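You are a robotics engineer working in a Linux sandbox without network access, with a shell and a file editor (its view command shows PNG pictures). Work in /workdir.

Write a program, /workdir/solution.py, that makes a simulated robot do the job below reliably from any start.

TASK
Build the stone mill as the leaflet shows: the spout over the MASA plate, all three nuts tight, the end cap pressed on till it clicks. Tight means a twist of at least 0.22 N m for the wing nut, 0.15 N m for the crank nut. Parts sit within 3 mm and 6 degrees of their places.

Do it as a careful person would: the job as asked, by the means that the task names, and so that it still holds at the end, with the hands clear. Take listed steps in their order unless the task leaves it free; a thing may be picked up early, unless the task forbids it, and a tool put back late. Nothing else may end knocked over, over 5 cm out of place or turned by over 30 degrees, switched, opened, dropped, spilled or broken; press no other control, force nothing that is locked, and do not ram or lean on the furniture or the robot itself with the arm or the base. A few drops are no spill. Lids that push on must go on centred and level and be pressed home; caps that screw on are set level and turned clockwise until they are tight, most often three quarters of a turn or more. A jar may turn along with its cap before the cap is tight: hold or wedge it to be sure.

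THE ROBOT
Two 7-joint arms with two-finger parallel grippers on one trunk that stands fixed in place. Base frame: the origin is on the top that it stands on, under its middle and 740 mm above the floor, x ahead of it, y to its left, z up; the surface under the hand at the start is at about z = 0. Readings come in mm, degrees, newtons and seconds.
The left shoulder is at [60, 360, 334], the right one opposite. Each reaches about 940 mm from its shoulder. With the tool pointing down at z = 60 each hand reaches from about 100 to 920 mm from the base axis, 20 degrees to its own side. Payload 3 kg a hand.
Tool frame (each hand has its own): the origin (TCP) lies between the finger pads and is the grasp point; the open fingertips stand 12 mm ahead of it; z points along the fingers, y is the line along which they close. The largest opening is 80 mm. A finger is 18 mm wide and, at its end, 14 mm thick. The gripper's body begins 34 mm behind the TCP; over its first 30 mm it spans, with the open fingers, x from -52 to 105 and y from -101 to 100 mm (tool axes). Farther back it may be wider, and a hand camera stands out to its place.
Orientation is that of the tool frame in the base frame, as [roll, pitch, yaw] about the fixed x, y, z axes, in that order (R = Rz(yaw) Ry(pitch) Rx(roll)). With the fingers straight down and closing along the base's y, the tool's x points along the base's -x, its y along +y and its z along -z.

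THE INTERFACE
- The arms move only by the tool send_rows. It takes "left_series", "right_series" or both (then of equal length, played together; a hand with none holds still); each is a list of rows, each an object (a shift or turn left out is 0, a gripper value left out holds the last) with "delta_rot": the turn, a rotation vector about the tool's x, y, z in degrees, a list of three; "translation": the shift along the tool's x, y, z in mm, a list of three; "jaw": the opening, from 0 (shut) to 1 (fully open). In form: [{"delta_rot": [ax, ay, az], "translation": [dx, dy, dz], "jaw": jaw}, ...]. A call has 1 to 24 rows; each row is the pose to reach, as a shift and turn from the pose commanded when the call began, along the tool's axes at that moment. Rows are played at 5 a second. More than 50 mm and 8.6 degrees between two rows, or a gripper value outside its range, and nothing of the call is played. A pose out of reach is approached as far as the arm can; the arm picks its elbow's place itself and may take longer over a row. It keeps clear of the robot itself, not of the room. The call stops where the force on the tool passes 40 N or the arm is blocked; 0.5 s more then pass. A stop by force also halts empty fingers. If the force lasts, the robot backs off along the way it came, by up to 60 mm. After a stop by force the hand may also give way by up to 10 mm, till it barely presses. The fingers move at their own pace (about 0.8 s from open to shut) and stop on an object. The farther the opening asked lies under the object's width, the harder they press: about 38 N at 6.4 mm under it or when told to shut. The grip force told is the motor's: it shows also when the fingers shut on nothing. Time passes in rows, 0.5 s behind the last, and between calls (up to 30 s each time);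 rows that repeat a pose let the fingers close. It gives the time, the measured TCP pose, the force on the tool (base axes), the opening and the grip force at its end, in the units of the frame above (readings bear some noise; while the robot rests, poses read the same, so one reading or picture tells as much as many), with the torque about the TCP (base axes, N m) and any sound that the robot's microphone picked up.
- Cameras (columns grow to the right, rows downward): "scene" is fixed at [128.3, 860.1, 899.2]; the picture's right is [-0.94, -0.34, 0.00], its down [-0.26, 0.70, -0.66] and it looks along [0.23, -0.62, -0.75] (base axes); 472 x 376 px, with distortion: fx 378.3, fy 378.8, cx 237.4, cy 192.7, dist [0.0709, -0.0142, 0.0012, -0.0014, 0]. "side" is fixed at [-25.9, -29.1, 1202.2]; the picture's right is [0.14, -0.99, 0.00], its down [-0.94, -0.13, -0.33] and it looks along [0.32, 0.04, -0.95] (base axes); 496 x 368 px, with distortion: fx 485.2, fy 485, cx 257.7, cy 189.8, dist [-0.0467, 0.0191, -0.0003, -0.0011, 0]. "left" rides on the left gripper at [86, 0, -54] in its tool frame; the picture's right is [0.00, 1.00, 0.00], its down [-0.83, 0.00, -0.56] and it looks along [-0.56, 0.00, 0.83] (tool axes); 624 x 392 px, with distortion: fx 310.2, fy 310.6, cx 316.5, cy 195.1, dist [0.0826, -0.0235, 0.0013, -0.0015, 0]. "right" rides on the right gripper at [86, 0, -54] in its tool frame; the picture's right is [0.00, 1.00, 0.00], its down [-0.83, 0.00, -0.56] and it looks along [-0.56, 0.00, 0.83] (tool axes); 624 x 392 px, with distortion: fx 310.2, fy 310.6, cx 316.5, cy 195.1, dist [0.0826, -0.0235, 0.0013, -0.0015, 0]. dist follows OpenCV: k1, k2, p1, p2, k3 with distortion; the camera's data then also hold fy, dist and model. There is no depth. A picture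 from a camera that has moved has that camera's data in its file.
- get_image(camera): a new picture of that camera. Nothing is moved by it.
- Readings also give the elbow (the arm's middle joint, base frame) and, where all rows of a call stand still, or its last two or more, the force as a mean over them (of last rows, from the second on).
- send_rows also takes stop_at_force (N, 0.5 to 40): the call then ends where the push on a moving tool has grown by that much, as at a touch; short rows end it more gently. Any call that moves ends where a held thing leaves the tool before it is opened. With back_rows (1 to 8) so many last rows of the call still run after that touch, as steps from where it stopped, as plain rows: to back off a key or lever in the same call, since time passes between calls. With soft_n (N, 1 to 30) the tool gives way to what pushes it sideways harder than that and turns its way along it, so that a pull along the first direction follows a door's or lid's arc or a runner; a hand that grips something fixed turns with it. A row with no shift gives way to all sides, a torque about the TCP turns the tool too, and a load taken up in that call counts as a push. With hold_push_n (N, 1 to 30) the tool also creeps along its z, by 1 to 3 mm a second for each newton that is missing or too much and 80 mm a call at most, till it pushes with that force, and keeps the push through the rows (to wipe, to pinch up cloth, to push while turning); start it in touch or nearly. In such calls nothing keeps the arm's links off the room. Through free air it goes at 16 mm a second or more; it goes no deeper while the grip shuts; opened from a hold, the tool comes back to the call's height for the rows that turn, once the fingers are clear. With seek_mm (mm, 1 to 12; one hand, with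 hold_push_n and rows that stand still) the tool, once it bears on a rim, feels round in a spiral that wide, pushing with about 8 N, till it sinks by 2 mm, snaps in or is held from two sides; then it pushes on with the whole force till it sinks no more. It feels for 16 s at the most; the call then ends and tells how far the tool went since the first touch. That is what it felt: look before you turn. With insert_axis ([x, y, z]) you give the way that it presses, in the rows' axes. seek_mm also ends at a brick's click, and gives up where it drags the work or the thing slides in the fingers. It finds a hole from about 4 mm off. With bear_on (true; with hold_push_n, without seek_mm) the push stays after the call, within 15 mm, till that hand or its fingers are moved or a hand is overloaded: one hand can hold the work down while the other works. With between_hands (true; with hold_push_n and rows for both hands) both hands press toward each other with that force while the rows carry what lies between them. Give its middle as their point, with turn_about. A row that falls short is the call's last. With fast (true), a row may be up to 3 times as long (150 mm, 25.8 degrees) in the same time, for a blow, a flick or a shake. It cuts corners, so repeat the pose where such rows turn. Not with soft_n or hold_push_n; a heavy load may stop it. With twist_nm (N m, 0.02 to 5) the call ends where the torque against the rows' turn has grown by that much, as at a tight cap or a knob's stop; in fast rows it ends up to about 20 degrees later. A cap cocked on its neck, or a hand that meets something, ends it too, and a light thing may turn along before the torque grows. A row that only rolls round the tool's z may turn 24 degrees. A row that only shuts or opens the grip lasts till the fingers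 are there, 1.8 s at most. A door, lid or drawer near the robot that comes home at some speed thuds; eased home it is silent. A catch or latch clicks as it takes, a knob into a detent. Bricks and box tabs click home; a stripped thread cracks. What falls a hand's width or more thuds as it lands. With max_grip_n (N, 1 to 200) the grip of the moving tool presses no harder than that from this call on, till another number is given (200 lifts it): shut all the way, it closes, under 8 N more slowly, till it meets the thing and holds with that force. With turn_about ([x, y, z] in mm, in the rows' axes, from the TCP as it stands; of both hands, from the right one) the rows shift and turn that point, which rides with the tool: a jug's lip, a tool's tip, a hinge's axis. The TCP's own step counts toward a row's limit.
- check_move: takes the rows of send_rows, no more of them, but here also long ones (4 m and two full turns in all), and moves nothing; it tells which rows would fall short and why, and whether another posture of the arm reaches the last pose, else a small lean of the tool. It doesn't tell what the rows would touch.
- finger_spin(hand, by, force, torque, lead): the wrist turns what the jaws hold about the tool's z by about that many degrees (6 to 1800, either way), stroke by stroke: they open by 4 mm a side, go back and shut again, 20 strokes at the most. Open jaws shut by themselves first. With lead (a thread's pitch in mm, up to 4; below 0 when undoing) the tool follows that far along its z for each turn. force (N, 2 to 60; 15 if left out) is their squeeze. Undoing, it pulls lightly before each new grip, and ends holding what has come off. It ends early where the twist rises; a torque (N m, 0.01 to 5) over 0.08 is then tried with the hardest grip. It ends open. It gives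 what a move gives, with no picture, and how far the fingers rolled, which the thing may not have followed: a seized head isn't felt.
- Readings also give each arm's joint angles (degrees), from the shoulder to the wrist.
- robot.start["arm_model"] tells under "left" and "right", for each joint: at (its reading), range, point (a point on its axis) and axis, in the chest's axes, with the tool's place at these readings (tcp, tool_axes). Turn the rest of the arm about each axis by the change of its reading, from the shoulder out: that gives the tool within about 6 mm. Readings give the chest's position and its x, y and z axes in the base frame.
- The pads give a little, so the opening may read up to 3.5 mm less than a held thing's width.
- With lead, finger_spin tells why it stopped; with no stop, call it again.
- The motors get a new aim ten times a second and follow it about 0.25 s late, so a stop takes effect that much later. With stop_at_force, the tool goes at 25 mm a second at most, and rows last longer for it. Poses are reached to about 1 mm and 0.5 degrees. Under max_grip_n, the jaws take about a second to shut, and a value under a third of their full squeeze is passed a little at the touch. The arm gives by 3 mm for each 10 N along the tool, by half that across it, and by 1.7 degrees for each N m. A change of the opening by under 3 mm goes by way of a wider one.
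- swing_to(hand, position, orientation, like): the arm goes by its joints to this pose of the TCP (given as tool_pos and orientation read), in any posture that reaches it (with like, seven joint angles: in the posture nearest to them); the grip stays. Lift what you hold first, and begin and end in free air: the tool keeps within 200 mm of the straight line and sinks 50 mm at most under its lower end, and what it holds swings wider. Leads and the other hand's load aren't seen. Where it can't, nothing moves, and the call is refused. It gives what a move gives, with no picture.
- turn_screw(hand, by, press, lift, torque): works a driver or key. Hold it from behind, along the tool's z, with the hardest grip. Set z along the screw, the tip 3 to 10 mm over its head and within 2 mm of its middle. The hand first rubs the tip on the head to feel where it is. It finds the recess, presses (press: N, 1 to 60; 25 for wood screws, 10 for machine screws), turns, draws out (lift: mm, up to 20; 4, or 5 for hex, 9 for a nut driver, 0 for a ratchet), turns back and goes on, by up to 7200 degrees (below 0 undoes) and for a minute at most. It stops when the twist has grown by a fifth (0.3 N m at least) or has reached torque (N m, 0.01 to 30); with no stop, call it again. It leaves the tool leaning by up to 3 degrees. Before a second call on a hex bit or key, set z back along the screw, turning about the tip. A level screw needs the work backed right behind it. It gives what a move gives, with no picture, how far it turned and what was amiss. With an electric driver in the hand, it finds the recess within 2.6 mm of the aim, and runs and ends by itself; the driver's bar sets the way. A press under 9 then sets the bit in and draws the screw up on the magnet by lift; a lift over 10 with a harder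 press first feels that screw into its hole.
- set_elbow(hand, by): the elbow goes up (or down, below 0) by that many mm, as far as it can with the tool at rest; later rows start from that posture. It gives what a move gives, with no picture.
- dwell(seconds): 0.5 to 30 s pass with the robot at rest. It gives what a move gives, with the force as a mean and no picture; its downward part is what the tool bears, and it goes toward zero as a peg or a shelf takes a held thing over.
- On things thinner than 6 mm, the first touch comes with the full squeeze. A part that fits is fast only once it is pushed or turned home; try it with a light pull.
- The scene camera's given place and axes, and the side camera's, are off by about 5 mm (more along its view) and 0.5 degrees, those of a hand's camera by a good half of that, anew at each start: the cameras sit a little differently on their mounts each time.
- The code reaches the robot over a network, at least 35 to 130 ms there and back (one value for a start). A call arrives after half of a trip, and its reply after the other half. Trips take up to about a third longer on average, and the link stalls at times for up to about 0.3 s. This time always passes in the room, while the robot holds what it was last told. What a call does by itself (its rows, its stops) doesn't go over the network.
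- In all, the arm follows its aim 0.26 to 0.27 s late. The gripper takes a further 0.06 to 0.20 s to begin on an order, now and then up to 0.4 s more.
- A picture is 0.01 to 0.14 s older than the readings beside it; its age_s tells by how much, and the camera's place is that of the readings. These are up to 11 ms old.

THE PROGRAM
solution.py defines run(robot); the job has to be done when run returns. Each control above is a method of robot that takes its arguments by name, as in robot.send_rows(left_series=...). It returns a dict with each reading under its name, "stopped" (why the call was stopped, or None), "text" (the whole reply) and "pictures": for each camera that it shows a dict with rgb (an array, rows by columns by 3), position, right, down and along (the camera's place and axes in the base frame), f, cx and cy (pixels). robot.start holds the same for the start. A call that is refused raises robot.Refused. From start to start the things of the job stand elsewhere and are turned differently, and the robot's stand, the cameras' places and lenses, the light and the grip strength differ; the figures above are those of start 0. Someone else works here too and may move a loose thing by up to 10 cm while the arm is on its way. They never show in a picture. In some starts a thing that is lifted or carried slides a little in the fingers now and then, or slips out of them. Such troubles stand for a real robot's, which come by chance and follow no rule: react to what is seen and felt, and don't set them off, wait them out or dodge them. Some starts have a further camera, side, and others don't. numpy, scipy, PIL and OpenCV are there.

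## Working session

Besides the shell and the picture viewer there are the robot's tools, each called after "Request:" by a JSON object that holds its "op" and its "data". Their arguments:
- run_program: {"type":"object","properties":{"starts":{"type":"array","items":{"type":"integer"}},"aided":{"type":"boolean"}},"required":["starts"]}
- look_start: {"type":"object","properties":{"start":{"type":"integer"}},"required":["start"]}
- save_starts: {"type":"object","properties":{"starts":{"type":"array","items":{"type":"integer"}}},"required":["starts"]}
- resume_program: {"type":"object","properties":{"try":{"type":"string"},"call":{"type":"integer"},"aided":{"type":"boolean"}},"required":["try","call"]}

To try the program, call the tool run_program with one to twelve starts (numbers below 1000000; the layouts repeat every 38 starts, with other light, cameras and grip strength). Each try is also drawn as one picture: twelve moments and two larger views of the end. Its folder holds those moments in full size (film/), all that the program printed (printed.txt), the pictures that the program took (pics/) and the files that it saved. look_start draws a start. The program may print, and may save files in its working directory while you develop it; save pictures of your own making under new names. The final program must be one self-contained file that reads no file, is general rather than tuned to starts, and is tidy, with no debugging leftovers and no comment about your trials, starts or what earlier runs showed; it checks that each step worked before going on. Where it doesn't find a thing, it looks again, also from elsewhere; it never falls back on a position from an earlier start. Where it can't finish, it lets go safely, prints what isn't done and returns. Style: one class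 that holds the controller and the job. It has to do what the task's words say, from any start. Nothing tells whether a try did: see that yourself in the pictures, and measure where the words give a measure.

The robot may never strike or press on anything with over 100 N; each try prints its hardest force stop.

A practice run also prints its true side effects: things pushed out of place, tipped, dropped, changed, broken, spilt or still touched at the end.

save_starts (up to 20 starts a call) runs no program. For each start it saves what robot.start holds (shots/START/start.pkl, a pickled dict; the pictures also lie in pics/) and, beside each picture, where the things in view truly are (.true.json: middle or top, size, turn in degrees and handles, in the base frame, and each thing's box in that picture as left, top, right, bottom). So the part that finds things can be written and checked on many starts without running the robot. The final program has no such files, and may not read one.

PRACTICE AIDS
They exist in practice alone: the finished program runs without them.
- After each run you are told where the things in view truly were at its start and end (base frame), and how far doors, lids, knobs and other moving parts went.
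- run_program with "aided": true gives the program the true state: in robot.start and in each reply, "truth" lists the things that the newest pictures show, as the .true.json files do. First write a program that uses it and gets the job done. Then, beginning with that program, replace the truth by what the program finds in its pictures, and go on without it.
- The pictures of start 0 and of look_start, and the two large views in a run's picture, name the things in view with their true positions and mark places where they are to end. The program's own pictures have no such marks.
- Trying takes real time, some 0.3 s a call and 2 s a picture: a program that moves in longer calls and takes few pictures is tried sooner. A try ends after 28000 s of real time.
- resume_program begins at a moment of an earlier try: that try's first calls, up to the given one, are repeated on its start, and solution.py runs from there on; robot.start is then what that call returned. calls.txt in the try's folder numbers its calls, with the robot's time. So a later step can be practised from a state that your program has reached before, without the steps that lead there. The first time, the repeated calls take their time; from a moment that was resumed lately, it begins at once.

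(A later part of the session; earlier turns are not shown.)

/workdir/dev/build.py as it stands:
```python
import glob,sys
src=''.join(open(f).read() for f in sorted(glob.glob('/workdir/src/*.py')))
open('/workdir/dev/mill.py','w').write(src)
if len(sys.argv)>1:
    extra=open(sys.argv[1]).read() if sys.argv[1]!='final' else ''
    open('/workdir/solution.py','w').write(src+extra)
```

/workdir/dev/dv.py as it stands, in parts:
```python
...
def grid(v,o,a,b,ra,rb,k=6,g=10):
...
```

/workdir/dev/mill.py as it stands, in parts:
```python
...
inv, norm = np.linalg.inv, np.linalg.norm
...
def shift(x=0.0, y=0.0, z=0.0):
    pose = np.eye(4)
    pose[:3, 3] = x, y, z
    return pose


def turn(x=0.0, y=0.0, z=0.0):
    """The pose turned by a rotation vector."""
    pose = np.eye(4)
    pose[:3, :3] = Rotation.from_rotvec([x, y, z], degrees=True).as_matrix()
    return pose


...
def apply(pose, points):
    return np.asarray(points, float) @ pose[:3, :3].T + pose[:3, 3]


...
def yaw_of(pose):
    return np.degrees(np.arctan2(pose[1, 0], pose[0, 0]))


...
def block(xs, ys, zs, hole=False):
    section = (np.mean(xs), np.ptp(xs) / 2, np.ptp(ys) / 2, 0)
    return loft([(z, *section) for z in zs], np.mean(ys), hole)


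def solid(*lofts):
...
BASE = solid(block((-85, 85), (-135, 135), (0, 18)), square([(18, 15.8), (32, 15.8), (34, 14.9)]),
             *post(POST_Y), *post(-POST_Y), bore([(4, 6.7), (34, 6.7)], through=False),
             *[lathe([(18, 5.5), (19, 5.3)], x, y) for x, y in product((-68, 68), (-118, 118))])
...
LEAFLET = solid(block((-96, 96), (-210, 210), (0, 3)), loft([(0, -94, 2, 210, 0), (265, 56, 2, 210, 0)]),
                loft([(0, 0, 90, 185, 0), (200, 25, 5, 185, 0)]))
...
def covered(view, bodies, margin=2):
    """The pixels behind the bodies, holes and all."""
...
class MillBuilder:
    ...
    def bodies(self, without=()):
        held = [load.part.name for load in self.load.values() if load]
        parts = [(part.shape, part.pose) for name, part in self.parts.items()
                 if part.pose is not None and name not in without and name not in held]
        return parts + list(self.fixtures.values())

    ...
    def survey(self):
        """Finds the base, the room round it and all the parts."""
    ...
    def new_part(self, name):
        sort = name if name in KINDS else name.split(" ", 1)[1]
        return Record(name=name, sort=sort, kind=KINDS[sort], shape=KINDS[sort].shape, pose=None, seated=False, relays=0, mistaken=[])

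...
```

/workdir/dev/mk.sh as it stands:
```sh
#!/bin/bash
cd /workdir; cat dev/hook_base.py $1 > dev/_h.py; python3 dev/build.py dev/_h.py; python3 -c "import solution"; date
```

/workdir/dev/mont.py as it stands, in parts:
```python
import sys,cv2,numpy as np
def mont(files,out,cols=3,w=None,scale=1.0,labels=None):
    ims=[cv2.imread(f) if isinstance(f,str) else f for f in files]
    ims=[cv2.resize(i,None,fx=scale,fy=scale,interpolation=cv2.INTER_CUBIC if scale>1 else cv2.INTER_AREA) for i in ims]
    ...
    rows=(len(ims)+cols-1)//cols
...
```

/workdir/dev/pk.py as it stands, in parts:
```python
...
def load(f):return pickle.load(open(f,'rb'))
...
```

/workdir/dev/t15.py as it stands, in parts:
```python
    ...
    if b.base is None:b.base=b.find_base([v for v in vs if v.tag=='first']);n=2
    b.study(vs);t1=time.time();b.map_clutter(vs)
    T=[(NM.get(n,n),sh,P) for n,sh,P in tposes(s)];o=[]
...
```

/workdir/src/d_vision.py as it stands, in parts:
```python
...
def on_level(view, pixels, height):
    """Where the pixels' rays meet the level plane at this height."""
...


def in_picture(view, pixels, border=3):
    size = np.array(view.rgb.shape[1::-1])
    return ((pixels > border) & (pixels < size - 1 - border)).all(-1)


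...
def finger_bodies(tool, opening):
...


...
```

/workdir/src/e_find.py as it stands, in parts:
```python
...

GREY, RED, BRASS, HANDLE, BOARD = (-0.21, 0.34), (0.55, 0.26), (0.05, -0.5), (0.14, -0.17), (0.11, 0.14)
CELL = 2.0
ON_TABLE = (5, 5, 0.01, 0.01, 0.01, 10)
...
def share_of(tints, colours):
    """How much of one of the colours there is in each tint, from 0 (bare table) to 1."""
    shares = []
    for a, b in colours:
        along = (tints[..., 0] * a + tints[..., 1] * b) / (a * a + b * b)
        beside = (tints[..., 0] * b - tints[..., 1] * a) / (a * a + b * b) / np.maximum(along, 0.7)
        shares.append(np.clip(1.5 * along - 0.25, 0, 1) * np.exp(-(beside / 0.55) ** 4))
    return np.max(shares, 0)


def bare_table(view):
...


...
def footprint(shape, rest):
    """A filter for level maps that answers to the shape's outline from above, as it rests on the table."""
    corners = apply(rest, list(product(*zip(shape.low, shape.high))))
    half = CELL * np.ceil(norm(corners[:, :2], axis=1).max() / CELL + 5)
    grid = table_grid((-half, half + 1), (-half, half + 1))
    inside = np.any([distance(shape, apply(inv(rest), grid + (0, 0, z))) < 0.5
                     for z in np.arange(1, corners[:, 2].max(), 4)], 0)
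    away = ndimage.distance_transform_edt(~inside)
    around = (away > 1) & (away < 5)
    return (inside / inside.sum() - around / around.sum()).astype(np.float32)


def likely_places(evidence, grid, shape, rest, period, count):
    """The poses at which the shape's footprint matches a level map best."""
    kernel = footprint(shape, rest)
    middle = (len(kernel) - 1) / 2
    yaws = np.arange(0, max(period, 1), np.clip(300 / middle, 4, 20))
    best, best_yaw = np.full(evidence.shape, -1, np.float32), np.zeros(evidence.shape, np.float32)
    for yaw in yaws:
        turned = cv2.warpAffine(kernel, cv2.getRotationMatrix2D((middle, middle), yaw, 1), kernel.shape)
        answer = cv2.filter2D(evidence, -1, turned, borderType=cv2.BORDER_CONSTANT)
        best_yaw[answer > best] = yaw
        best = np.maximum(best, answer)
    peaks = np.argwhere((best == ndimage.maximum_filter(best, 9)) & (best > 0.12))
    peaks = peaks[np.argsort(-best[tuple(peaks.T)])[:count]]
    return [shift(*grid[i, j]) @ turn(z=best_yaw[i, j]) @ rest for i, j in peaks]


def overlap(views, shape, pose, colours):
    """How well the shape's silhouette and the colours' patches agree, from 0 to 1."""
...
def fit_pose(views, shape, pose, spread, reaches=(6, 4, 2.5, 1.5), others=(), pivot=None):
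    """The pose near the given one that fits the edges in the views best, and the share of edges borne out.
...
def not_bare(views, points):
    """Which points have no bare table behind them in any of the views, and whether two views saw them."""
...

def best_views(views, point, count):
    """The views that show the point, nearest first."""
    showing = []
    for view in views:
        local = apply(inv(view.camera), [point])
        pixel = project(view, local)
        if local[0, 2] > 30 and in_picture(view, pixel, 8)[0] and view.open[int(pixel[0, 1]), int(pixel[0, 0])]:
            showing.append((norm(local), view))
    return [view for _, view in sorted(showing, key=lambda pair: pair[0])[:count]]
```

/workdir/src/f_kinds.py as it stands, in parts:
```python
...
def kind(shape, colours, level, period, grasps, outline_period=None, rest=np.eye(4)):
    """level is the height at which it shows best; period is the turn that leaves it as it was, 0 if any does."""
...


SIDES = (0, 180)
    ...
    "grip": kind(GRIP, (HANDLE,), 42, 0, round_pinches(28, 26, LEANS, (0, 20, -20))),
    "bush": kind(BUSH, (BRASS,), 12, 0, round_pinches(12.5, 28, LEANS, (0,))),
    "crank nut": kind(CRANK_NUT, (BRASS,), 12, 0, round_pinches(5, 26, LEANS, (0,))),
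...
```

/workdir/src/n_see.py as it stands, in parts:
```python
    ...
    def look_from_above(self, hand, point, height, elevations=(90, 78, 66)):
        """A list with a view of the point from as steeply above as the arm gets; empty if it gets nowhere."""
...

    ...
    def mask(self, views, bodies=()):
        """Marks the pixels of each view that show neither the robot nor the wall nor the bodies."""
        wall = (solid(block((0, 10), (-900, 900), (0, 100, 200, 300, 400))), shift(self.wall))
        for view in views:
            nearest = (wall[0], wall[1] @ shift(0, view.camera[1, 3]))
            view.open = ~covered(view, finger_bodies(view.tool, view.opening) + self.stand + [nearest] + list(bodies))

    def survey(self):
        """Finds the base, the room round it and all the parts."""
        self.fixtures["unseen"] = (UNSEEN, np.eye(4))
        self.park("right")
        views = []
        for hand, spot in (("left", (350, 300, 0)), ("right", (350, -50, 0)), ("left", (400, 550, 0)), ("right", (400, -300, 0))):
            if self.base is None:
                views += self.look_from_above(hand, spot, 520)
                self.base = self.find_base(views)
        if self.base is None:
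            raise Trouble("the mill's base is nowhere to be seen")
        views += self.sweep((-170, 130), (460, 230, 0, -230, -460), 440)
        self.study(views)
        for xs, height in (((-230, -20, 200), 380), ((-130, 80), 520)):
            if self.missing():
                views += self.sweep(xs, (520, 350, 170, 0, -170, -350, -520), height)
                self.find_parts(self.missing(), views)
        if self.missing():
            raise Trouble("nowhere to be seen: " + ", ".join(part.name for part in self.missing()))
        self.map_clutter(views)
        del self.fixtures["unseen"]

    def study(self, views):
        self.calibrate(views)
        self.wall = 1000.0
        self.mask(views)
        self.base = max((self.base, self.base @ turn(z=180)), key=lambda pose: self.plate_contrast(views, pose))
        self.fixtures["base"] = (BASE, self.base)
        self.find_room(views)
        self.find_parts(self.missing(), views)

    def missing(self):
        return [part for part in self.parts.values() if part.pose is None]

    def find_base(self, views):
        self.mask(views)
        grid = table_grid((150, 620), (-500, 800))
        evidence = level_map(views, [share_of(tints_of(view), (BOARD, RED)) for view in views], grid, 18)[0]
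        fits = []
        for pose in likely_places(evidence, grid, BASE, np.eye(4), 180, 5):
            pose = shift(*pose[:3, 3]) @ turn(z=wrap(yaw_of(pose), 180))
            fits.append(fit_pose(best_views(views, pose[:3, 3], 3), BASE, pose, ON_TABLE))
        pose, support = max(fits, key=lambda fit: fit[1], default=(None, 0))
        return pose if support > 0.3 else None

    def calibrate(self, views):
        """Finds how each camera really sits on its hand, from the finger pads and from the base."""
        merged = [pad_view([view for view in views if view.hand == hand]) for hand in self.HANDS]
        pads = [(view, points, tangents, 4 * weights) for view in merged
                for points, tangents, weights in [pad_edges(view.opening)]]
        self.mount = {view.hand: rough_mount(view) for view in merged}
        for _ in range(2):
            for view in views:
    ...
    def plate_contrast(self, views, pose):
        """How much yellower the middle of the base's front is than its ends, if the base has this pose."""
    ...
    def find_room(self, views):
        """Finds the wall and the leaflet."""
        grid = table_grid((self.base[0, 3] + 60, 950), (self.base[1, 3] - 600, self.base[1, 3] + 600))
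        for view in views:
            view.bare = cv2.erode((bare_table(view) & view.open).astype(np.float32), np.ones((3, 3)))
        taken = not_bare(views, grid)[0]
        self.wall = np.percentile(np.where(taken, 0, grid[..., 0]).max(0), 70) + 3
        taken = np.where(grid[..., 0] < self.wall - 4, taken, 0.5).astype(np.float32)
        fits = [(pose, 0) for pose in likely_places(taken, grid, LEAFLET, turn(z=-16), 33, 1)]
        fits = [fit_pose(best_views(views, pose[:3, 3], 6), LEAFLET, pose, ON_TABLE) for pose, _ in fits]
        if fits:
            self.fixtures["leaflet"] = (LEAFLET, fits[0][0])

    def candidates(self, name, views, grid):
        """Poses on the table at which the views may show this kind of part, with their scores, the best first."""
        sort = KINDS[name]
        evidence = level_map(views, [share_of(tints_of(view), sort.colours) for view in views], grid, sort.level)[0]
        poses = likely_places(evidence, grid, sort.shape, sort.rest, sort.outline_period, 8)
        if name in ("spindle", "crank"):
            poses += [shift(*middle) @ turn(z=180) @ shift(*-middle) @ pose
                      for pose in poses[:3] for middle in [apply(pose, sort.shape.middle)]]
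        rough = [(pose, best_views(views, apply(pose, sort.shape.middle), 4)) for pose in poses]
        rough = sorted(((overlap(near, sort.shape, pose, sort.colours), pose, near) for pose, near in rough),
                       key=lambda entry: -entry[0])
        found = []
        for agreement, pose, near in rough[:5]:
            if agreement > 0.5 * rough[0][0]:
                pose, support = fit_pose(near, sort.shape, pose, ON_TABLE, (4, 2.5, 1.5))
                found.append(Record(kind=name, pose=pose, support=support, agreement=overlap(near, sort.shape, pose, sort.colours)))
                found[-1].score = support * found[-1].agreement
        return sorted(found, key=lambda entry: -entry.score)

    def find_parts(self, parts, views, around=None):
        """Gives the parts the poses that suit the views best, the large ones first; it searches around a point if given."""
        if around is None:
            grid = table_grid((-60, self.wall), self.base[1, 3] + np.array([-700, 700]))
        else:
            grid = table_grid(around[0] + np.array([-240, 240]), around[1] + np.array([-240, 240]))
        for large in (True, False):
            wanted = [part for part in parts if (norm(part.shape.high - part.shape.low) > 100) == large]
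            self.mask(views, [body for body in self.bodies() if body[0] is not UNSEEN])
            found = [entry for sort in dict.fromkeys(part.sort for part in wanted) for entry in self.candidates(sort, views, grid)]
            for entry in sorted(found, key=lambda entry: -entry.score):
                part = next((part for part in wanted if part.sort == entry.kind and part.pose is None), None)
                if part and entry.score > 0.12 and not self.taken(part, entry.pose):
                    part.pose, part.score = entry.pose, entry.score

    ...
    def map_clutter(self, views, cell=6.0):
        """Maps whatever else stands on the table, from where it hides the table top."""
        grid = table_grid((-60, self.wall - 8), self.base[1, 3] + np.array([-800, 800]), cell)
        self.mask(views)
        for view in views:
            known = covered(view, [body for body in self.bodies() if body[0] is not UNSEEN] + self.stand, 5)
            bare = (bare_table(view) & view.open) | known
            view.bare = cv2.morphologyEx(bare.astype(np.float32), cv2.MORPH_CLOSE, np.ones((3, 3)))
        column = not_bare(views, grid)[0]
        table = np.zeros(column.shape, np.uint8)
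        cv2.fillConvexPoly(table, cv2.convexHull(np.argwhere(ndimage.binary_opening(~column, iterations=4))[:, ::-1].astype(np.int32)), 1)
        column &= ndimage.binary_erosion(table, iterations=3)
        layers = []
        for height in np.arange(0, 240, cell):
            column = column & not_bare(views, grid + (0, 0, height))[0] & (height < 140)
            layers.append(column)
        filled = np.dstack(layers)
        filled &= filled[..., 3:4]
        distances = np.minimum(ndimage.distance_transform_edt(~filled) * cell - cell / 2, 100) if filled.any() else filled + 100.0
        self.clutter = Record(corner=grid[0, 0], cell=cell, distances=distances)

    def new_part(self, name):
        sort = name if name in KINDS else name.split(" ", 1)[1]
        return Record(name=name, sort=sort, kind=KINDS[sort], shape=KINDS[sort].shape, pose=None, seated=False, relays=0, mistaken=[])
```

View /workdir/v/a.png

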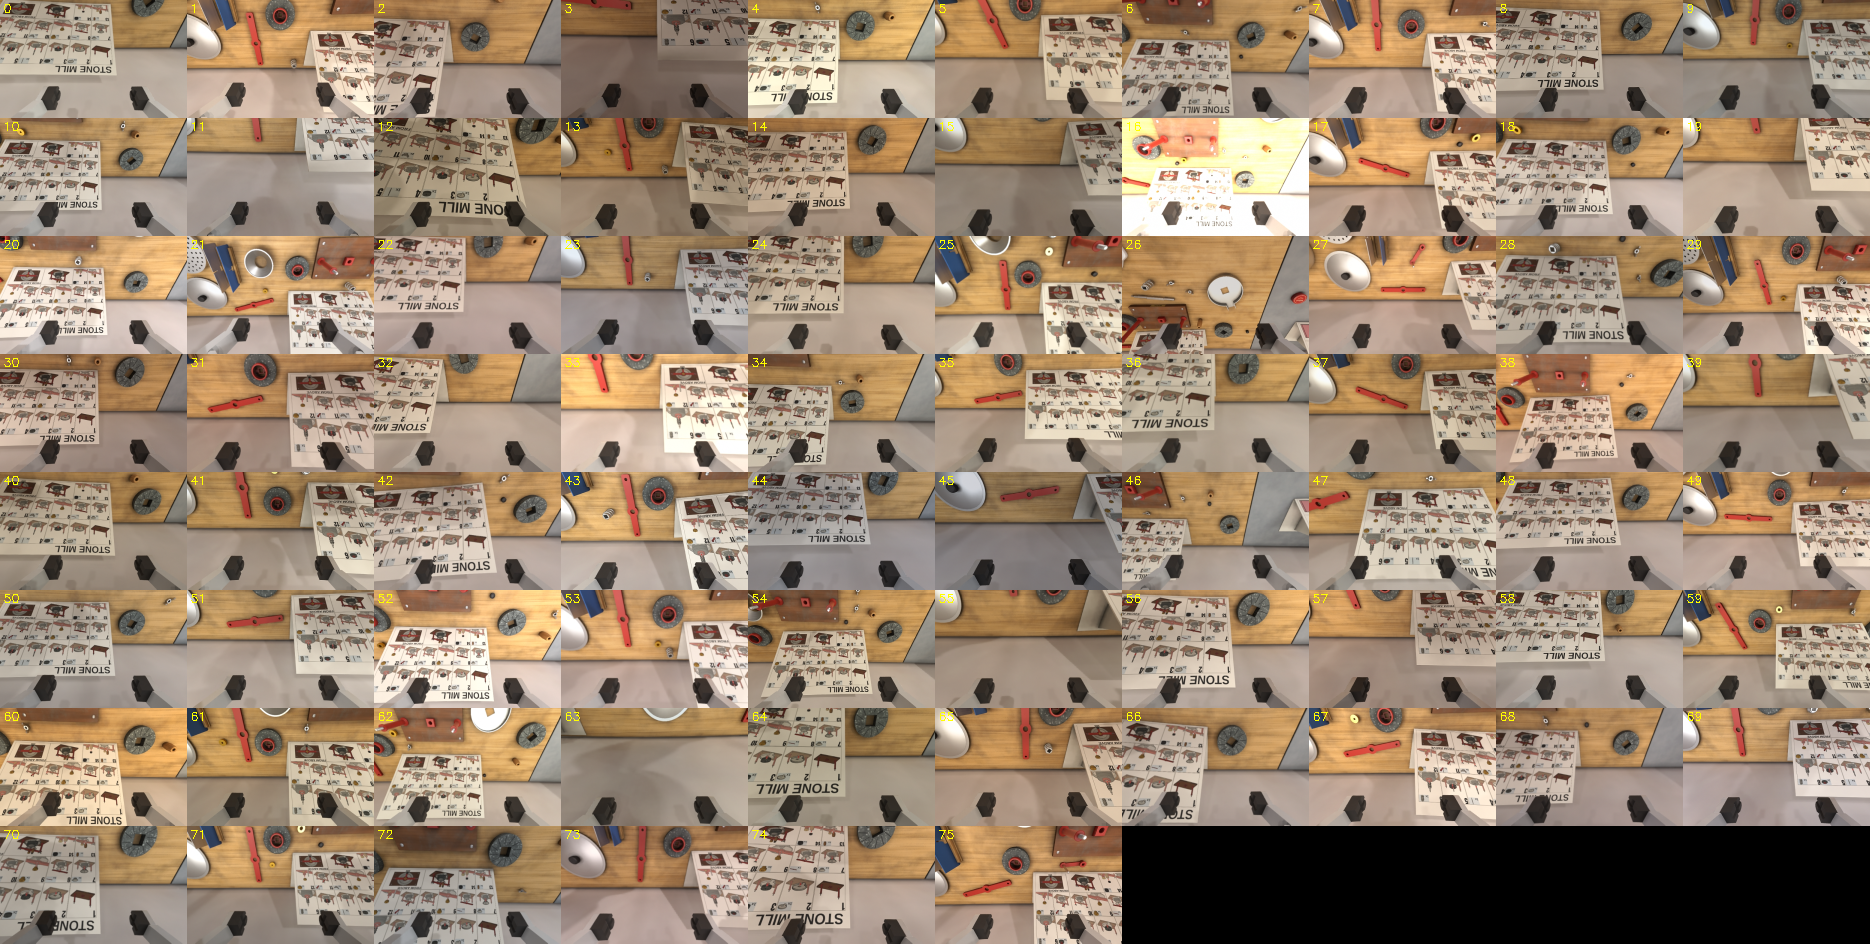

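```bash
cd /workdir && python3 - <<'EOF'
p='src/n_see.py';s=open(p).read()
a=s.index("        wall = (solid(block((0, 10)");b=s.index("    def survey")
s=s[:a]+'''        for view in views:
            hidden = covered(view, finger_bodies(view.tool, view.opening) + self.stand + list(bodies))
            view.open = ~hidden & (table_points(view)[..., 0] < self.wall - 2)

'''+s[b:]
open(p,'w').write(s)
p='src/d_vision.py';s=open(p).read()
s=s.replace('''def in_picture(''','''def table_points(view):
    """Where each pixel's ray meets the level of the table top."""
    height, width = view.rgb.shape[:2]
    pixels = np.stack(np.meshgrid(np.arange(1.5, width, 4), np.arange(1.5, height, 4)), -1)
    return cv2.resize(on_level(view, pixels, 0).reshape(*pixels.shape[:2], 3), (width, height))


def in_picture(''',1)
open(p,'w').write(s)
EOF
python3 dev/build.py; export OMP_NUM_THREADS=1 OPENBLAS_NUM_THREADS=1; (python3 dev/t15.py 0 1 3 5 6 7 8 > /tmp/a1 2>&1 &  python3 dev/t15.py 10 13 15 19 26 31 37 > /tmp/a2 2>&1; wait); cat /tmp/a1 /tmp/a2 | python3 -c "
import sys,re
for l in sys.stdin:
    p=l.split('|');print(p[0][:36],[x.strip() for x in p if 'NONE' in x or '!!!' in x or float(x.split()[-1])<.25])
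"
```

```text
0 1 [384.9  79.7] 0.2 744 56s 6s tro ['feed worm:NONE']
1 1 [334.8  29.5] -0.0 694 46s 4s tr []
3 1 [384.5 378.7] -0.0 745 51s 5s tr ['bush:2.0 0.23', 'second:1.6 0.24']
5 1 [334.5  30.1] -0.0 694 45s 5s tr ['second:549.7!!! 0.14', 'crank nut:NONE']
6 1 [335.8  30.1] -0.0 695 45s 5s tr []
7 1 [385.1  79.8] -0.1 744 43s 4s tr ['spindl:177.0!!! 0.39', 'second:290.6!!! 0.13', 'end ca:815.4!!! 0.17']
8 2 [384.5 380.9] -0.0 745 50s 5s tr ['8 2 [384.5 380.9] -0.0 745 50s 5s trough:2.0 0.22', 'bed st:980.0!!! 0.12', 'spindl:292.5!!! 0.24', 'hopper:0.3 0.22', 'bush:420.1!!! 0.14', 'first wing nut:NONE', 'second wing nut:NONE', 'crank:NONE', 'grip:NONE', 'end ca:269.0!!! 0.24']
10 1 [386.2 -98.8] 0.1 747 57s 5s tr ['first :1.2 0.24', 'second:1.3 0.24', 'crank nut:NONE', 'grip:NONE']
13 1 [385.8 479.9] 0.1 745 49s 4s tr ['spindl:178.9!!! 0.36']
15 1 [385.5  80.2] 0.0 744 50s 5s tr ['second:168.0!!! 0.14', 'end ca:652.3!!! 0.20']
19 1 [385.4 380.2] 0.0 744 48s 6s tr ['end ca:434.2!!! 0.19']
26 1 [385.6 380.5] -0.0 745 48s 5s t ['grip:5.6 0.20']
31 1 [384.9 379.7] -0.0 744 43s 5s t []
37 2 [ 385.3 -121.7] -0.1 744 56s 6s ['grip:0.6 0.22']
```

```bash
cd /workdir && python3 dev/t18.py 0:worm 5:wing 5:nut 7:wing 7:cap 10:nut 10:grip 15:wing 15:cap 19:cap 26:grip 7:spindle 13:spindle
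```

```text
0 feed worm [ 693. -181.] 2 0.33 0.74
5 wing nut [434. 333.] 4 0.51 0.51
5 wing nut [434. 333.] 4 0.51 0.51
5 crank nut [460. -93.] 4 0.76 0.34
7 wing nut [188. 181.] 4 0.56 0.57
7 end cap [412. 293.] 4 0.86 0.57
10 crank nut [ 545. -497.] 3 0.64 0.29
10 grip [384.  32.] 4 0.6 0.5
15 wing nut [178. 146.] 4 0.55 0.51
15 end cap [428. -98.] 4 0.72 0.59
19 end cap [432. 673.] 4 0.67 0.52
26 grip [574. 855.] 2 0.67 0.6
7 spindle [227.68 236.24] 4 0.65 0.75
13 spindle [264.7  569.28] 4 0.6 0.74
```

View /workdir/v/a.png

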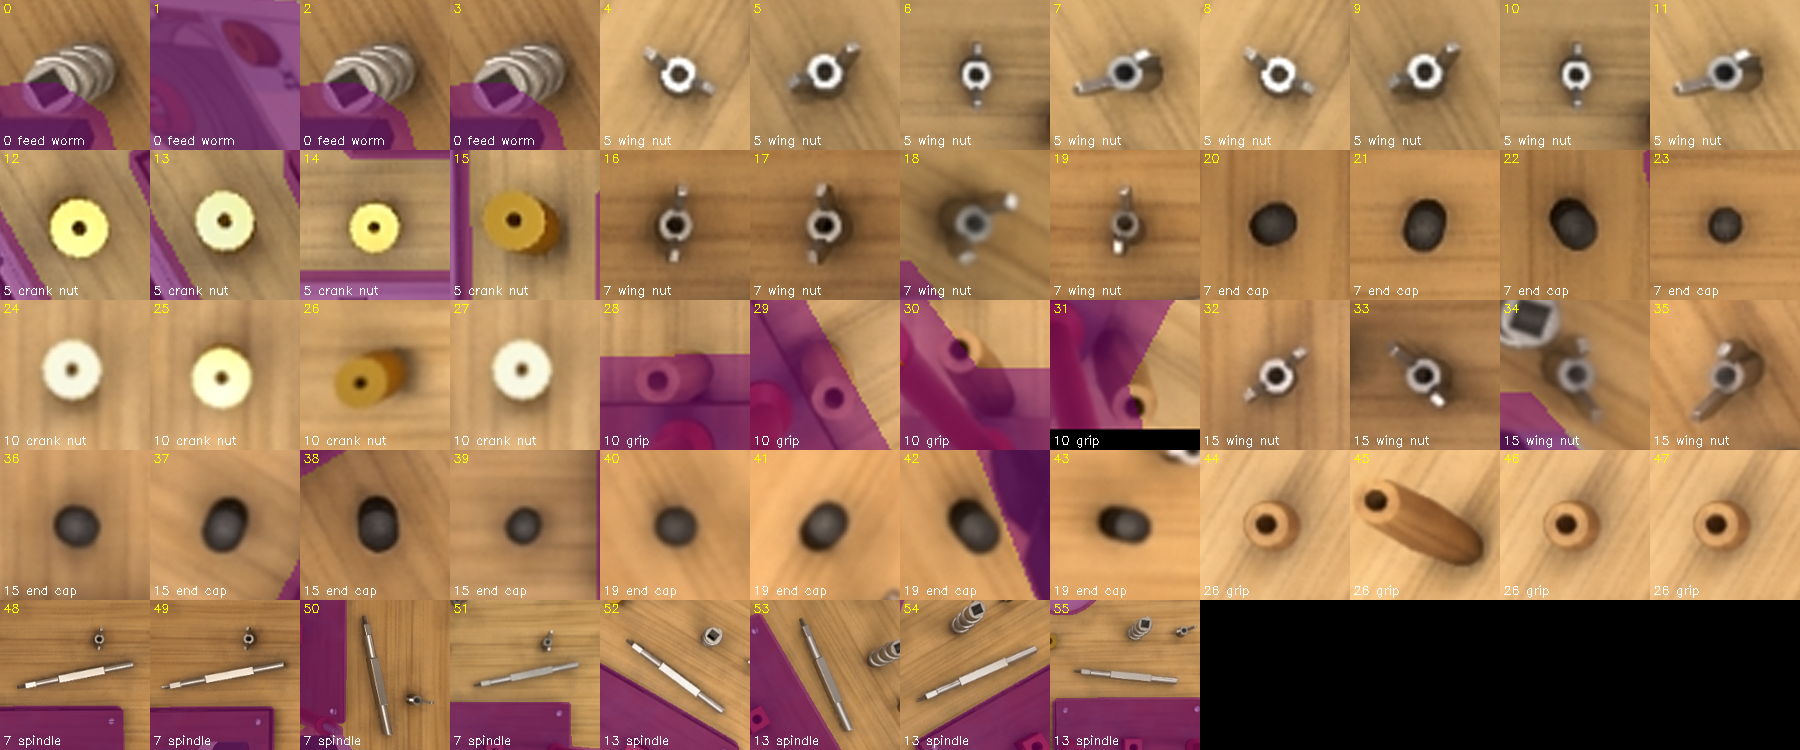

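```bash
cd /workdir && python3 -c "
import sys;sys.path.insert(0,'dev')
from mont import mont
import cv2
mont([cv2.imread(f'/tmp/cl{s}.png') for s in (0,1,3,5,6,7,8,10,13,15,19,26,31,37)],'v/a.png',4)"
```

```text
(no output)
```

View /workdir/v/a.png

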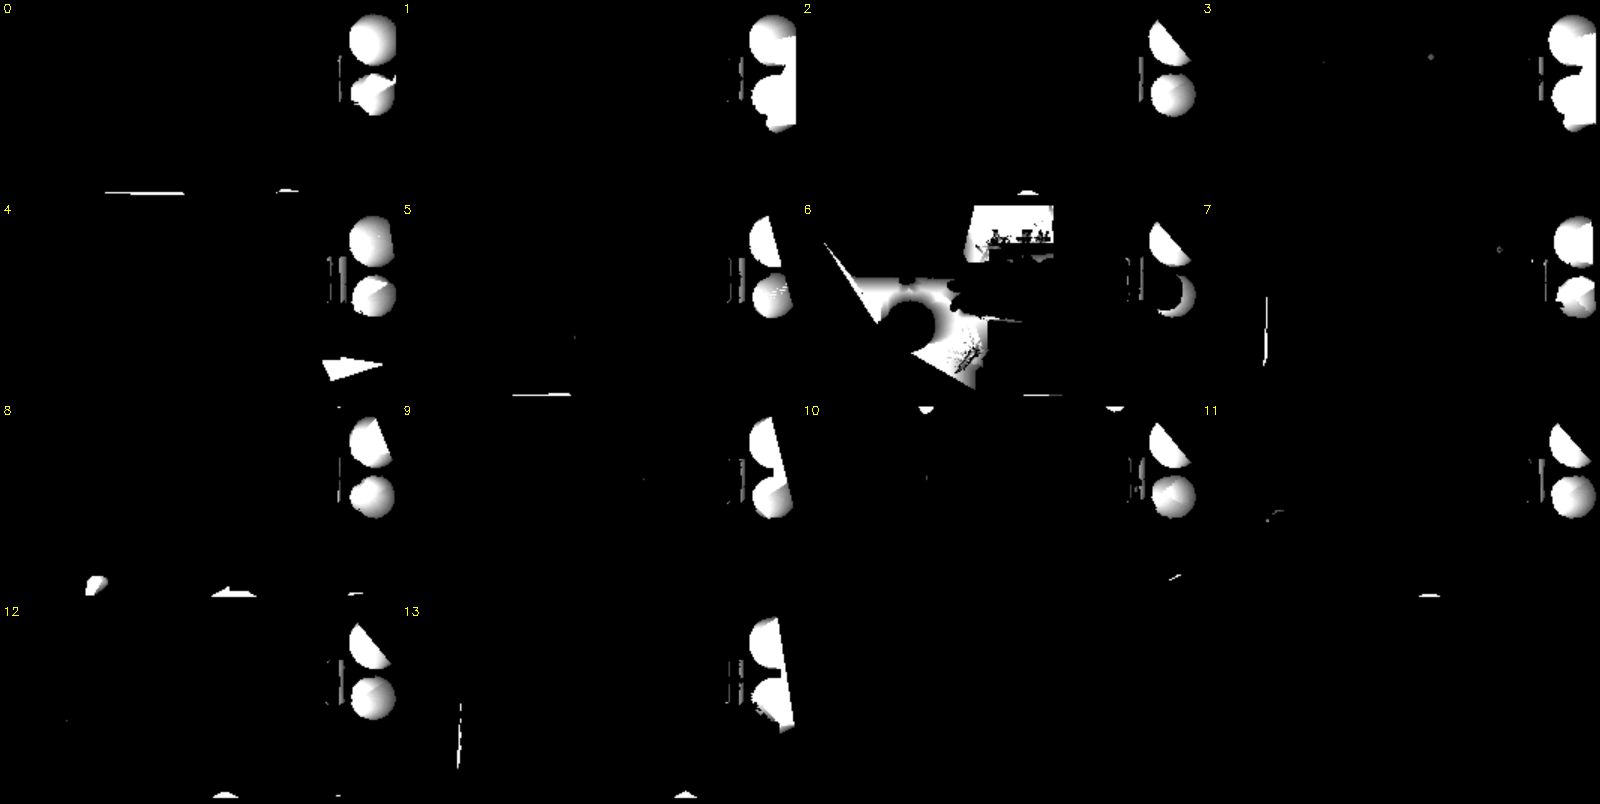

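```bash
cd /workdir && python3 - <<'EOF'
p='src/e_find.py';s=open(p).read()
s=s.replace('''GREY, RED, BRASS, HANDLE, BOARD = (-0.21, 0.34), (0.55, 0.26), (0.05, -0.5), (0.14, -0.17), (0.11, 0.14)''',
'''GREY, RED, BRASS, HANDLE, BOARD = (-0.21, 0.34), (0.55, 0.26), (0.05, -0.5), (0.14, -0.17), (0.11, 0.14)
GLARE = (-0.26, 0.0)''')
s=s.replace("    return (inside / inside.sum() - around / around.sum()).astype(np.float32)","    return (inside / inside.sum() - (2 if half < 40 else 1) * around / around.sum()).astype(np.float32)")
open(p,'w').write(s)
p='src/f_kinds.py';s=open(p).read()
s=s.replace("(BRASS,)","(BRASS, GLARE)")
open(p,'w').write(s)
p='src/n_see.py';s=open(p).read()
a=s.index("        self.study(views)\n");b=s.index("    def missing")
s=s[:a]+'''        self.study(views)
        del self.fixtures["unseen"]
        for _ in range(3):
            views += [view for part in self.unproven() for view in self.inspect(part)]
            self.find_parts(self.missing(), views)
        self.map_clutter(views)

    def study(self, views):
        self.base = self.find_base(views)
        self.calibrate(views)
        self.wall = 1000.0
        self.mask(views)
        self.base = max((self.base, self.base @ turn(z=180)), key=lambda pose: self.plate_contrast(views, pose))
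        self.fixtures["base"] = (BASE, self.base)
        self.find_room(views)
        self.find_parts(self.missing(), views)
        self.map_clutter(views)

    def unproven(self):
        return sorted((part for part in self.parts.values() if part.pose is not None and not part.proven),
                      key=lambda part: -part.pose[1, 3])

    def inspect(self, part):
        """Looks at the part from close by, and forgets its place if it isn't there."""
        middle = apply(part.pose, part.shape.middle)
        height = 150 + 0.5 * norm(part.shape.high - part.shape.low)
        views = []
        for hand in self.HANDS[::1 if middle[1] > 50 else -1]:
            views = views or self.look_from_above(hand, middle, height, (74, 84, 62))
        part.proven = self.refit(part, views, True) > 0.25
        if not part.proven:
            part.mistaken.append(middle)
            part.pose = None
        return views

    def refit(self, part, views, anew=False):
        """Fits a part on the table to the views and returns its score; anew also tries its other turns."""
        self.mask(views, self.bodies([part.name]))
        seeds = [part.pose]
        if anew and part.sort == "spindle":
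            middle = shift(*apply(part.pose, part.shape.middle))
            seeds = [middle @ turn(z=angle) @ inv(middle) @ part.pose @ shift(z=z) for angle in SIDES for z in (-12, 0, 12)]
        elif anew and part.kind.period and not part.kind.outline_period:
            seeds = [part.pose @ turn(z=angle) for angle in range(0, part.kind.period, 10)]
        others = self.bodies([part.name])
        pose, support = max((fit_pose(views, part.shape, seed, ON_TABLE, (9, 5, 2.5, 1.5), others) for seed in seeds), key=lambda fit: fit[1])
        part.support, part.agreement = support, overlap(views, part.shape, pose, part.kind.colours)
        part.pose = pose
        return support * part.agreement

'''+s[b:]
s=s.replace("relays=0, mistaken=[])","proven=False, relays=0, mistaken=[])")
s=s.replace('''        fits = [(pose, 0) for pose in likely_places(taken, grid, LEAFLET, turn(z=-16), 33, 1)]
        fits = [fit_pose(best_views(views, pose[:3, 3], 6), LEAFLET, pose, ON_TABLE) for pose, _ in fits]
        if fits:
            self.fixtures["leaflet"] = (LEAFLET, fits[0][0])''','''        fits = [fit_pose(best_views(views, pose[:3, 3], 6), LEAFLET, pose, ON_TABLE)
                for pose in likely_places(taken, grid, LEAFLET, turn(z=-16), 33, 4)]
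        if fits:
            self.fixtures["leaflet"] = (LEAFLET, max(fits, key=lambda fit: fit[1])[0])''')
a=s.index("            view.bare = cv2.morphologyEx");b=s.index("        distances = np.minimum")
s=s[:a]+'''            view.bare = cv2.erode(cv2.medianBlur(bare.astype(np.float32), 3), np.ones((5, 5)))
        table = np.zeros(grid.shape[:2], np.uint8)
        spots = np.argwhere(ndimage.binary_opening(~not_bare(views, grid)[0], iterations=4))
        cv2.fillConvexPoly(table, cv2.convexHull(spots[:, ::-1].astype(np.int32)), 1)
        filled = np.zeros(table.shape + (36,), bool)
        for k in range(int(110 / cell)):
            filled[..., k] = np.all(not_bare(views, grid + (0, 0, k * cell)), 0)
        filled &= ndimage.binary_erosion(table, iterations=4)[..., None]
        filled &= ndimage.binary_dilation(filled[..., 1:4].all(2), iterations=6)[..., None]
        filled = np.maximum.accumulate(filled[..., ::-1], 2)[..., ::-1]
'''+s[b:]
s=s.replace("sort.rest, sort.outline_period, 8)","sort.rest, sort.outline_period, 12)")
open(p,'w').write(s)
EOF
python3 dev/build.py; export OMP_NUM_THREADS=1 OPENBLAS_NUM_THREADS=1; sed -i 's/t1=time.time();b.map_clutter(vs)/t1=time.time()/' dev/t15.py; cat > dev/t15.sh <<'EOF'
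export OMP_NUM_THREADS=1 OPENBLAS_NUM_THREADS=1; (python3 dev/t15.py 0 1 3 5 6 7 8 > /tmp/a1 2>&1 &  python3 dev/t15.py 10 13 15 19 26 31 37 > /tmp/a2 2>&1; wait); cat /tmp/a1 /tmp/a2 | python3 -c "
import sys,re
for l in sys.stdin:
    p=l.split('|');print(p[0][:36],[x.strip() for x in p if 'NONE' in x or '!!!' in x or float(x.split()[-1])<.22])
"
python3 -c "
import sys;sys.path.insert(0,'dev')
from mont import mont
import cv2
mont([cv2.imread(f'/tmp/cl{s}.png') for s in (0,1,3,5,6,7,8,10,13,15,19,26,31,37)],'v/a.png',4)"
EOF
bash dev/t15.sh
```

```text
0 1 [384.9  79.7] 0.2 744 75s 0s tro ['feed w:12.2 0.20']
1 1 [334.8  29.5] -0.0 694 73s 0s tr []
3 1 [384.5 378.7] -0.0 745 71s 0s tr ['feed worm:NONE']
5 1 [334.5  30.1] -0.0 694 71s 0s tr ['spindl:179.1!!! 0.38', 'feed w:254.8!!! 0.16', 'second:376.1!!! 0.14']
6 1 [335.8  30.1] -0.0 695 75s 0s tr []
7 1 [385.1  79.8] -0.1 744 74s 0s tr ['spindl:177.1!!! 0.39', 'second:290.9!!! 0.13', 'end ca:815.4!!! 0.17']Traceback (most recent call last):
  File "<string>", line 4, in <module>
    p=l.split('|');print(p[0][:36],[x.strip() for x in p if 'NONE' in x or '!!!' in x or float(x.split()[-1])<.22])
                                                                                         ~~~~~^^^^^^^^^^^^^^^
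ValueError: could not convert string to float: 'last):'
```

View /workdir/v/a.png

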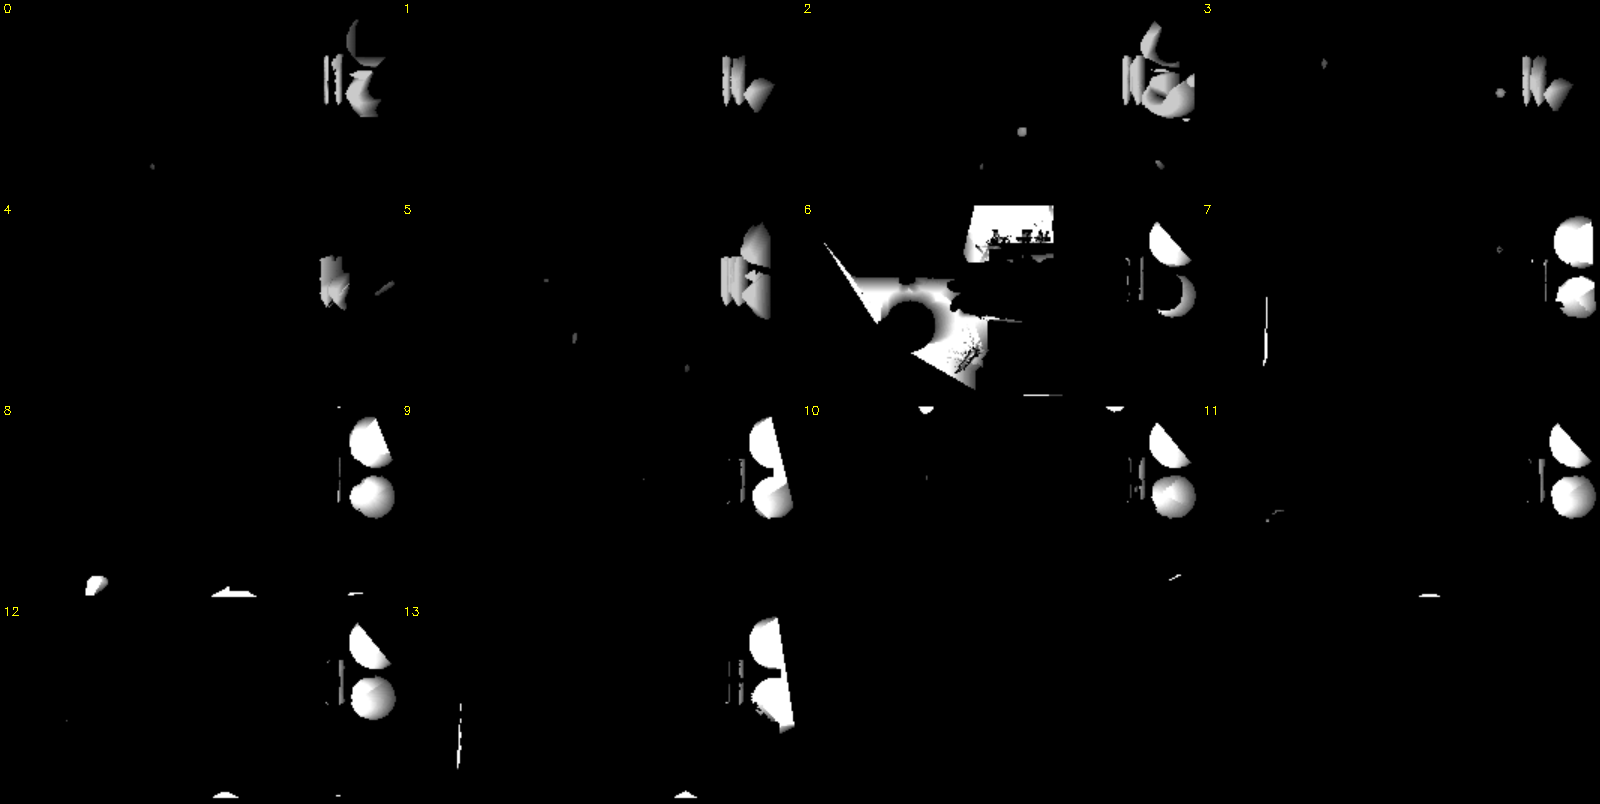

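```bash
cd /workdir && tail -8 /tmp/a1; tail -8 /tmp/a2 | cut -c1-200
```

```text
    ~~~~~~~^^^^
  File "/workdir/dev/mill.py", line 1160, in study
    self.calibrate(views)
    ~~~~~~~~~~~~~~^^^^^^^
  File "/workdir/dev/mill.py", line 1224, in calibrate
    sights = [(view, *seen_edges(view, BASE, inv(view.camera) @ self.base, finger_bodies(view.tool, view.opening)))
                                             ~~~~~~~~~~~~~~~~~^~~~~~~~~~~
ValueError: matmul: Input operand 1 does not have enough dimensions (has 0, gufunc core with signature (n?,k),(k,m?)->(n?,m?) requires 1)
    ~~~~~~~^^^^
  File "/workdir/dev/mill.py", line 1160, in study
    self.calibrate(views)
    ~~~~~~~~~~~~~~^^^^^^^
  File "/workdir/dev/mill.py", line 1224, in calibrate
    sights = [(view, *seen_edges(view, BASE, inv(view.camera) @ self.base, finger_bodies(view.tool, view.opening)))
                                             ~~~~~~~~~~~~~~~~~^~~~~~~~~~~
ValueError: matmul: Input operand 1 does not have enough dimensions (has 0, gufunc core with signature (n?,k),(k,m?)->(n?,m?) requires 1)
```

```bash
cd /workdir && python3 - <<'EOF'
p='src/n_see.py';s=open(p).read()
s=s.replace('''            fits.append(fit_pose(best_views(views, pose[:3, 3], 3), BASE, pose, ON_TABLE))
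''','''            fits += [fit_pose([view], BASE, pose, ON_TABLE, (9, 5, 2.5, 1.5)) for view in best_views(views, pose[:3, 3], 2)]
''')
s=s.replace('''        self.base = self.find_base(views)
        self.calibrate(views)''','''        found = self.find_base(views)
        self.base = self.base if found is None else found
        self.calibrate(views)''')
s=s.replace('''    def candidates(self, name, views, grid):''','''    def candidates(self, name, views, grid, allowed):''')
s=s.replace('''likely_places(evidence, grid, sort.shape, sort.rest, sort.outline_period, 12)''','''likely_places(evidence, grid, sort.shape, sort.rest, sort.outline_period, 10, allowed)''')
s=s.replace('''            found = [entry for sort in dict.fromkeys(part.sort for part in wanted) for entry in self.candidates(sort, views, grid)]
''','''            allowed = large or ~large_patches(views, grid)
            found = [entry for sort in dict.fromkeys(part.sort for part in wanted)
                     for entry in self.candidates(sort, views, grid, allowed)]
''')
open(p,'w').write(s)
p='src/e_find.py';s=open(p).read()
s=s.replace("def likely_places(evidence, grid, shape, rest, period, count):","def likely_places(evidence, grid, shape, rest, period, count, allowed=True):")
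s=s.replace("& (best > 0.12))","& (best > 0.1) & allowed)")
s=s.replace('''def best_views(''','''def large_patches(views, grid):
    """The cells in or by patches that are too large for a small part, and in which no view shows the table top."""
    for view in views:
        view.bare = cv2.erode((bare_table(view) & view.open).astype(np.float32), np.ones((3, 3)))
    hidden = not_bare(views, grid + (0, 0, 4))[0].astype(np.uint8)
    large = cv2.morphologyEx(hidden, cv2.MORPH_OPEN, cv2.getStructuringElement(cv2.MORPH_ELLIPSE, (23, 23)))
    return cv2.dilate(large, np.ones((5, 5), np.uint8)) > 0


def best_views(''')
open(p,'w').write(s)
EOF
python3 dev/build.py; bash dev/t15.sh
```

```text
0 1 [384.9  79.7] 0.2 744 75s 0s tro ['feed w:12.2 0.19']
1 1 [334.8  29.5] -0.0 694 75s 0s tr []
3 1 [384.5 378.7] -0.0 745 75s 0s tr ['feed worm:NONE']
5 1 [334.5  30.1] -0.0 694 71s 0s tr ['spindl:179.1!!! 0.38', 'feed worm:NONE', 'second:0.9 0.21']
6 1 [335.8  30.1] -0.0 695 75s 0s tr []
7 1 [385.1  79.8] -0.1 744 80s 0s tr ['spindl:177.1!!! 0.39']
8 2 [384.4 380.9] -0.0 745 80s 0s tr ['spindl:594.8!!! 0.19', 'runner stone:NONE', 'bush:NONE', 'first wing nut:NONE', 'second wing nut:NONE', 'crank:NONE', 'grip:NONE']
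10 1 [ 386.1 -120. ] 0.1 747 69s 0s  ['feed worm:NONE', 'crank nut:NONE', 'grip:NONE']
13 1 [385.8 479.9] 0.1 745 77s 0s tr ['spindl:178.8!!! 0.36']
15 1 [385.5  80.2] 0.0 744 75s 0s tr []
19 1 [385.4 380.2] 0.0 744 74s 0s tr []
26 1 [385.6 380.5] -0.0 745 80s 0s t ['grip:5.5 0.20']
31 1 [384.9 379.7] -0.0 744 76s 0s t ['feed worm:NONE']
37 2 [ 385.3 -121.7] -0.1 744 84s 0s ['feed worm:NONE']
```

```bash
cd /workdir && python3 - <<'EOF'
p='src/e_find.py';s=open(p).read()
s=s.replace("(2 if half < 40 else 1) * ","")
s=s.replace('''GLARE = (-0.26, 0.0)
''','''GLARE = (-0.24, 0.15)
''')
s=s.replace('''        shares.append(np.clip(1.5 * along - 0.25, 0, 1) * np.exp(-(beside / 0.55) ** 4))
''','''        share = np.clip(1.5 * along - 0.25, 0, 1) * np.exp(-(beside / 0.55) ** 4)
        shares.append(np.clip(tints[..., 2] / 0.12 - 1, 0, 1) * (tints[..., 0] < -0.08) if (a, b) == GLARE else share)
''')
open(p,'w').write(s)
EOF
cat > dev/hook_base.py <<'EOF'


import pickle,time,os,json,sys,traceback
np.set_printoptions(precision=1,suppress=True,linewidth=200)
LOG=open('log.txt','w') if os.path.basename(os.getcwd())!='workdir' else sys.stdout
def log(*a):print(*a,file=LOG,flush=True)
KEYS=('mount','base','parts','fixtures','wall','clutter','load','extra')
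class Dev(MillBuilder):
    nv=0;nc=0;tag='';extra=None
    def call(self,control,**a):
        t=time.time();h=a.get('hand') or ('left' if 'left_series' in a else 'right');t0=self.state['t']
        try:r=super().call(control,**a)
        except self.robot.Refused as e:
            log('  REFUSED',control,e);raise
        self.nc+=1;s=self.state
        x={k:v for k,v in a.items() if 'series' not in k and k not in('hand','position','orientation','like')}
        if control=='send_rows':r0=a[h+'_series'];x=f"n{len(r0)} {np.array(r0[-1]['translation'])}{np.array(r0[-1]['delta_rot'])} {x or ''}"
        tx=' '.join(l for l in r['text'].split('\n') if not any(k in l for k in('_tool_pos','_orientation','_force:','_moment','_opening','_joint','_elbow','chest','t: ')))
        log(f"  #{self.nc} {s['t']:.1f} {control[:5]} {h[0]} {x or ''} -> {s[h+'_tool_pos']} {s[h+'_orientation']} F{s[h+'_force']} M{s[h+'_moment']} o{s[h+'_opening']} g{s[h+'_grip_force']} {r['stopped'] or ''} {tx[:400]}")
        return r
    def look(self,hand):
        v=super().look(hand);self.nc+=1
        v.tag=self.tag+'-'+sys._getframe(1).f_code.co_name
        d={k:x for k,x in vars(v).items() if k!='tones'};d['rgb']=cv2.imencode('.png',v.rgb)[1]
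        d['world']={n:(p.pose,p.seated) for n,p in self.parts.items()};d['load']={h:l and (l.part.name,l.pose) for h,l in self.load.items()};d['base']=self.base
        pickle.dump(d,open(f'v{self.nc:03d}_{v.tag.replace(" ","")}.pkl','wb'));log(f'  #{self.nc} look',hand,v.tag)
        return v
    def save(self,name):
        pickle.dump({'nc':self.nc,**{k:getattr(self,k) for k in KEYS}},open(f'ck_{name.replace(" ","")}.pkl','wb'));log('CHECKPOINT',name,self.nc)
    def restore(self,f):
        d=pickle.load(open(f,'rb'))
        for k,v in d.items():setattr(self,k,v)
        for p in self.parts.values():
            for k,v in vars(self.new_part(p.name)).items():
                if k in('kind','shape') or not hasattr(p,k):setattr(p,k,v)
    def inspect(self,part):
        self.tag=part.name;r=super().inspect(part);log('INSPECT',part.name,part.proven,f'{part.support:.2f} {part.agreement:.2f}',None if part.pose is None else (part.pose[:2,3],round(yaw_of(part.pose),1)));return r
EOF
cat > dev/h3.py <<'EOF'
def run(robot):
    b=Dev(robot)
    try:b.survey()
    except Exception:log(traceback.format_exc());print('ERR')
    b.save('survey');print([p.name for p in b.parts.values() if not p.proven])
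EOF
dev/mk.sh dev/h3.py
```

```text
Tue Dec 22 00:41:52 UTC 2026
```

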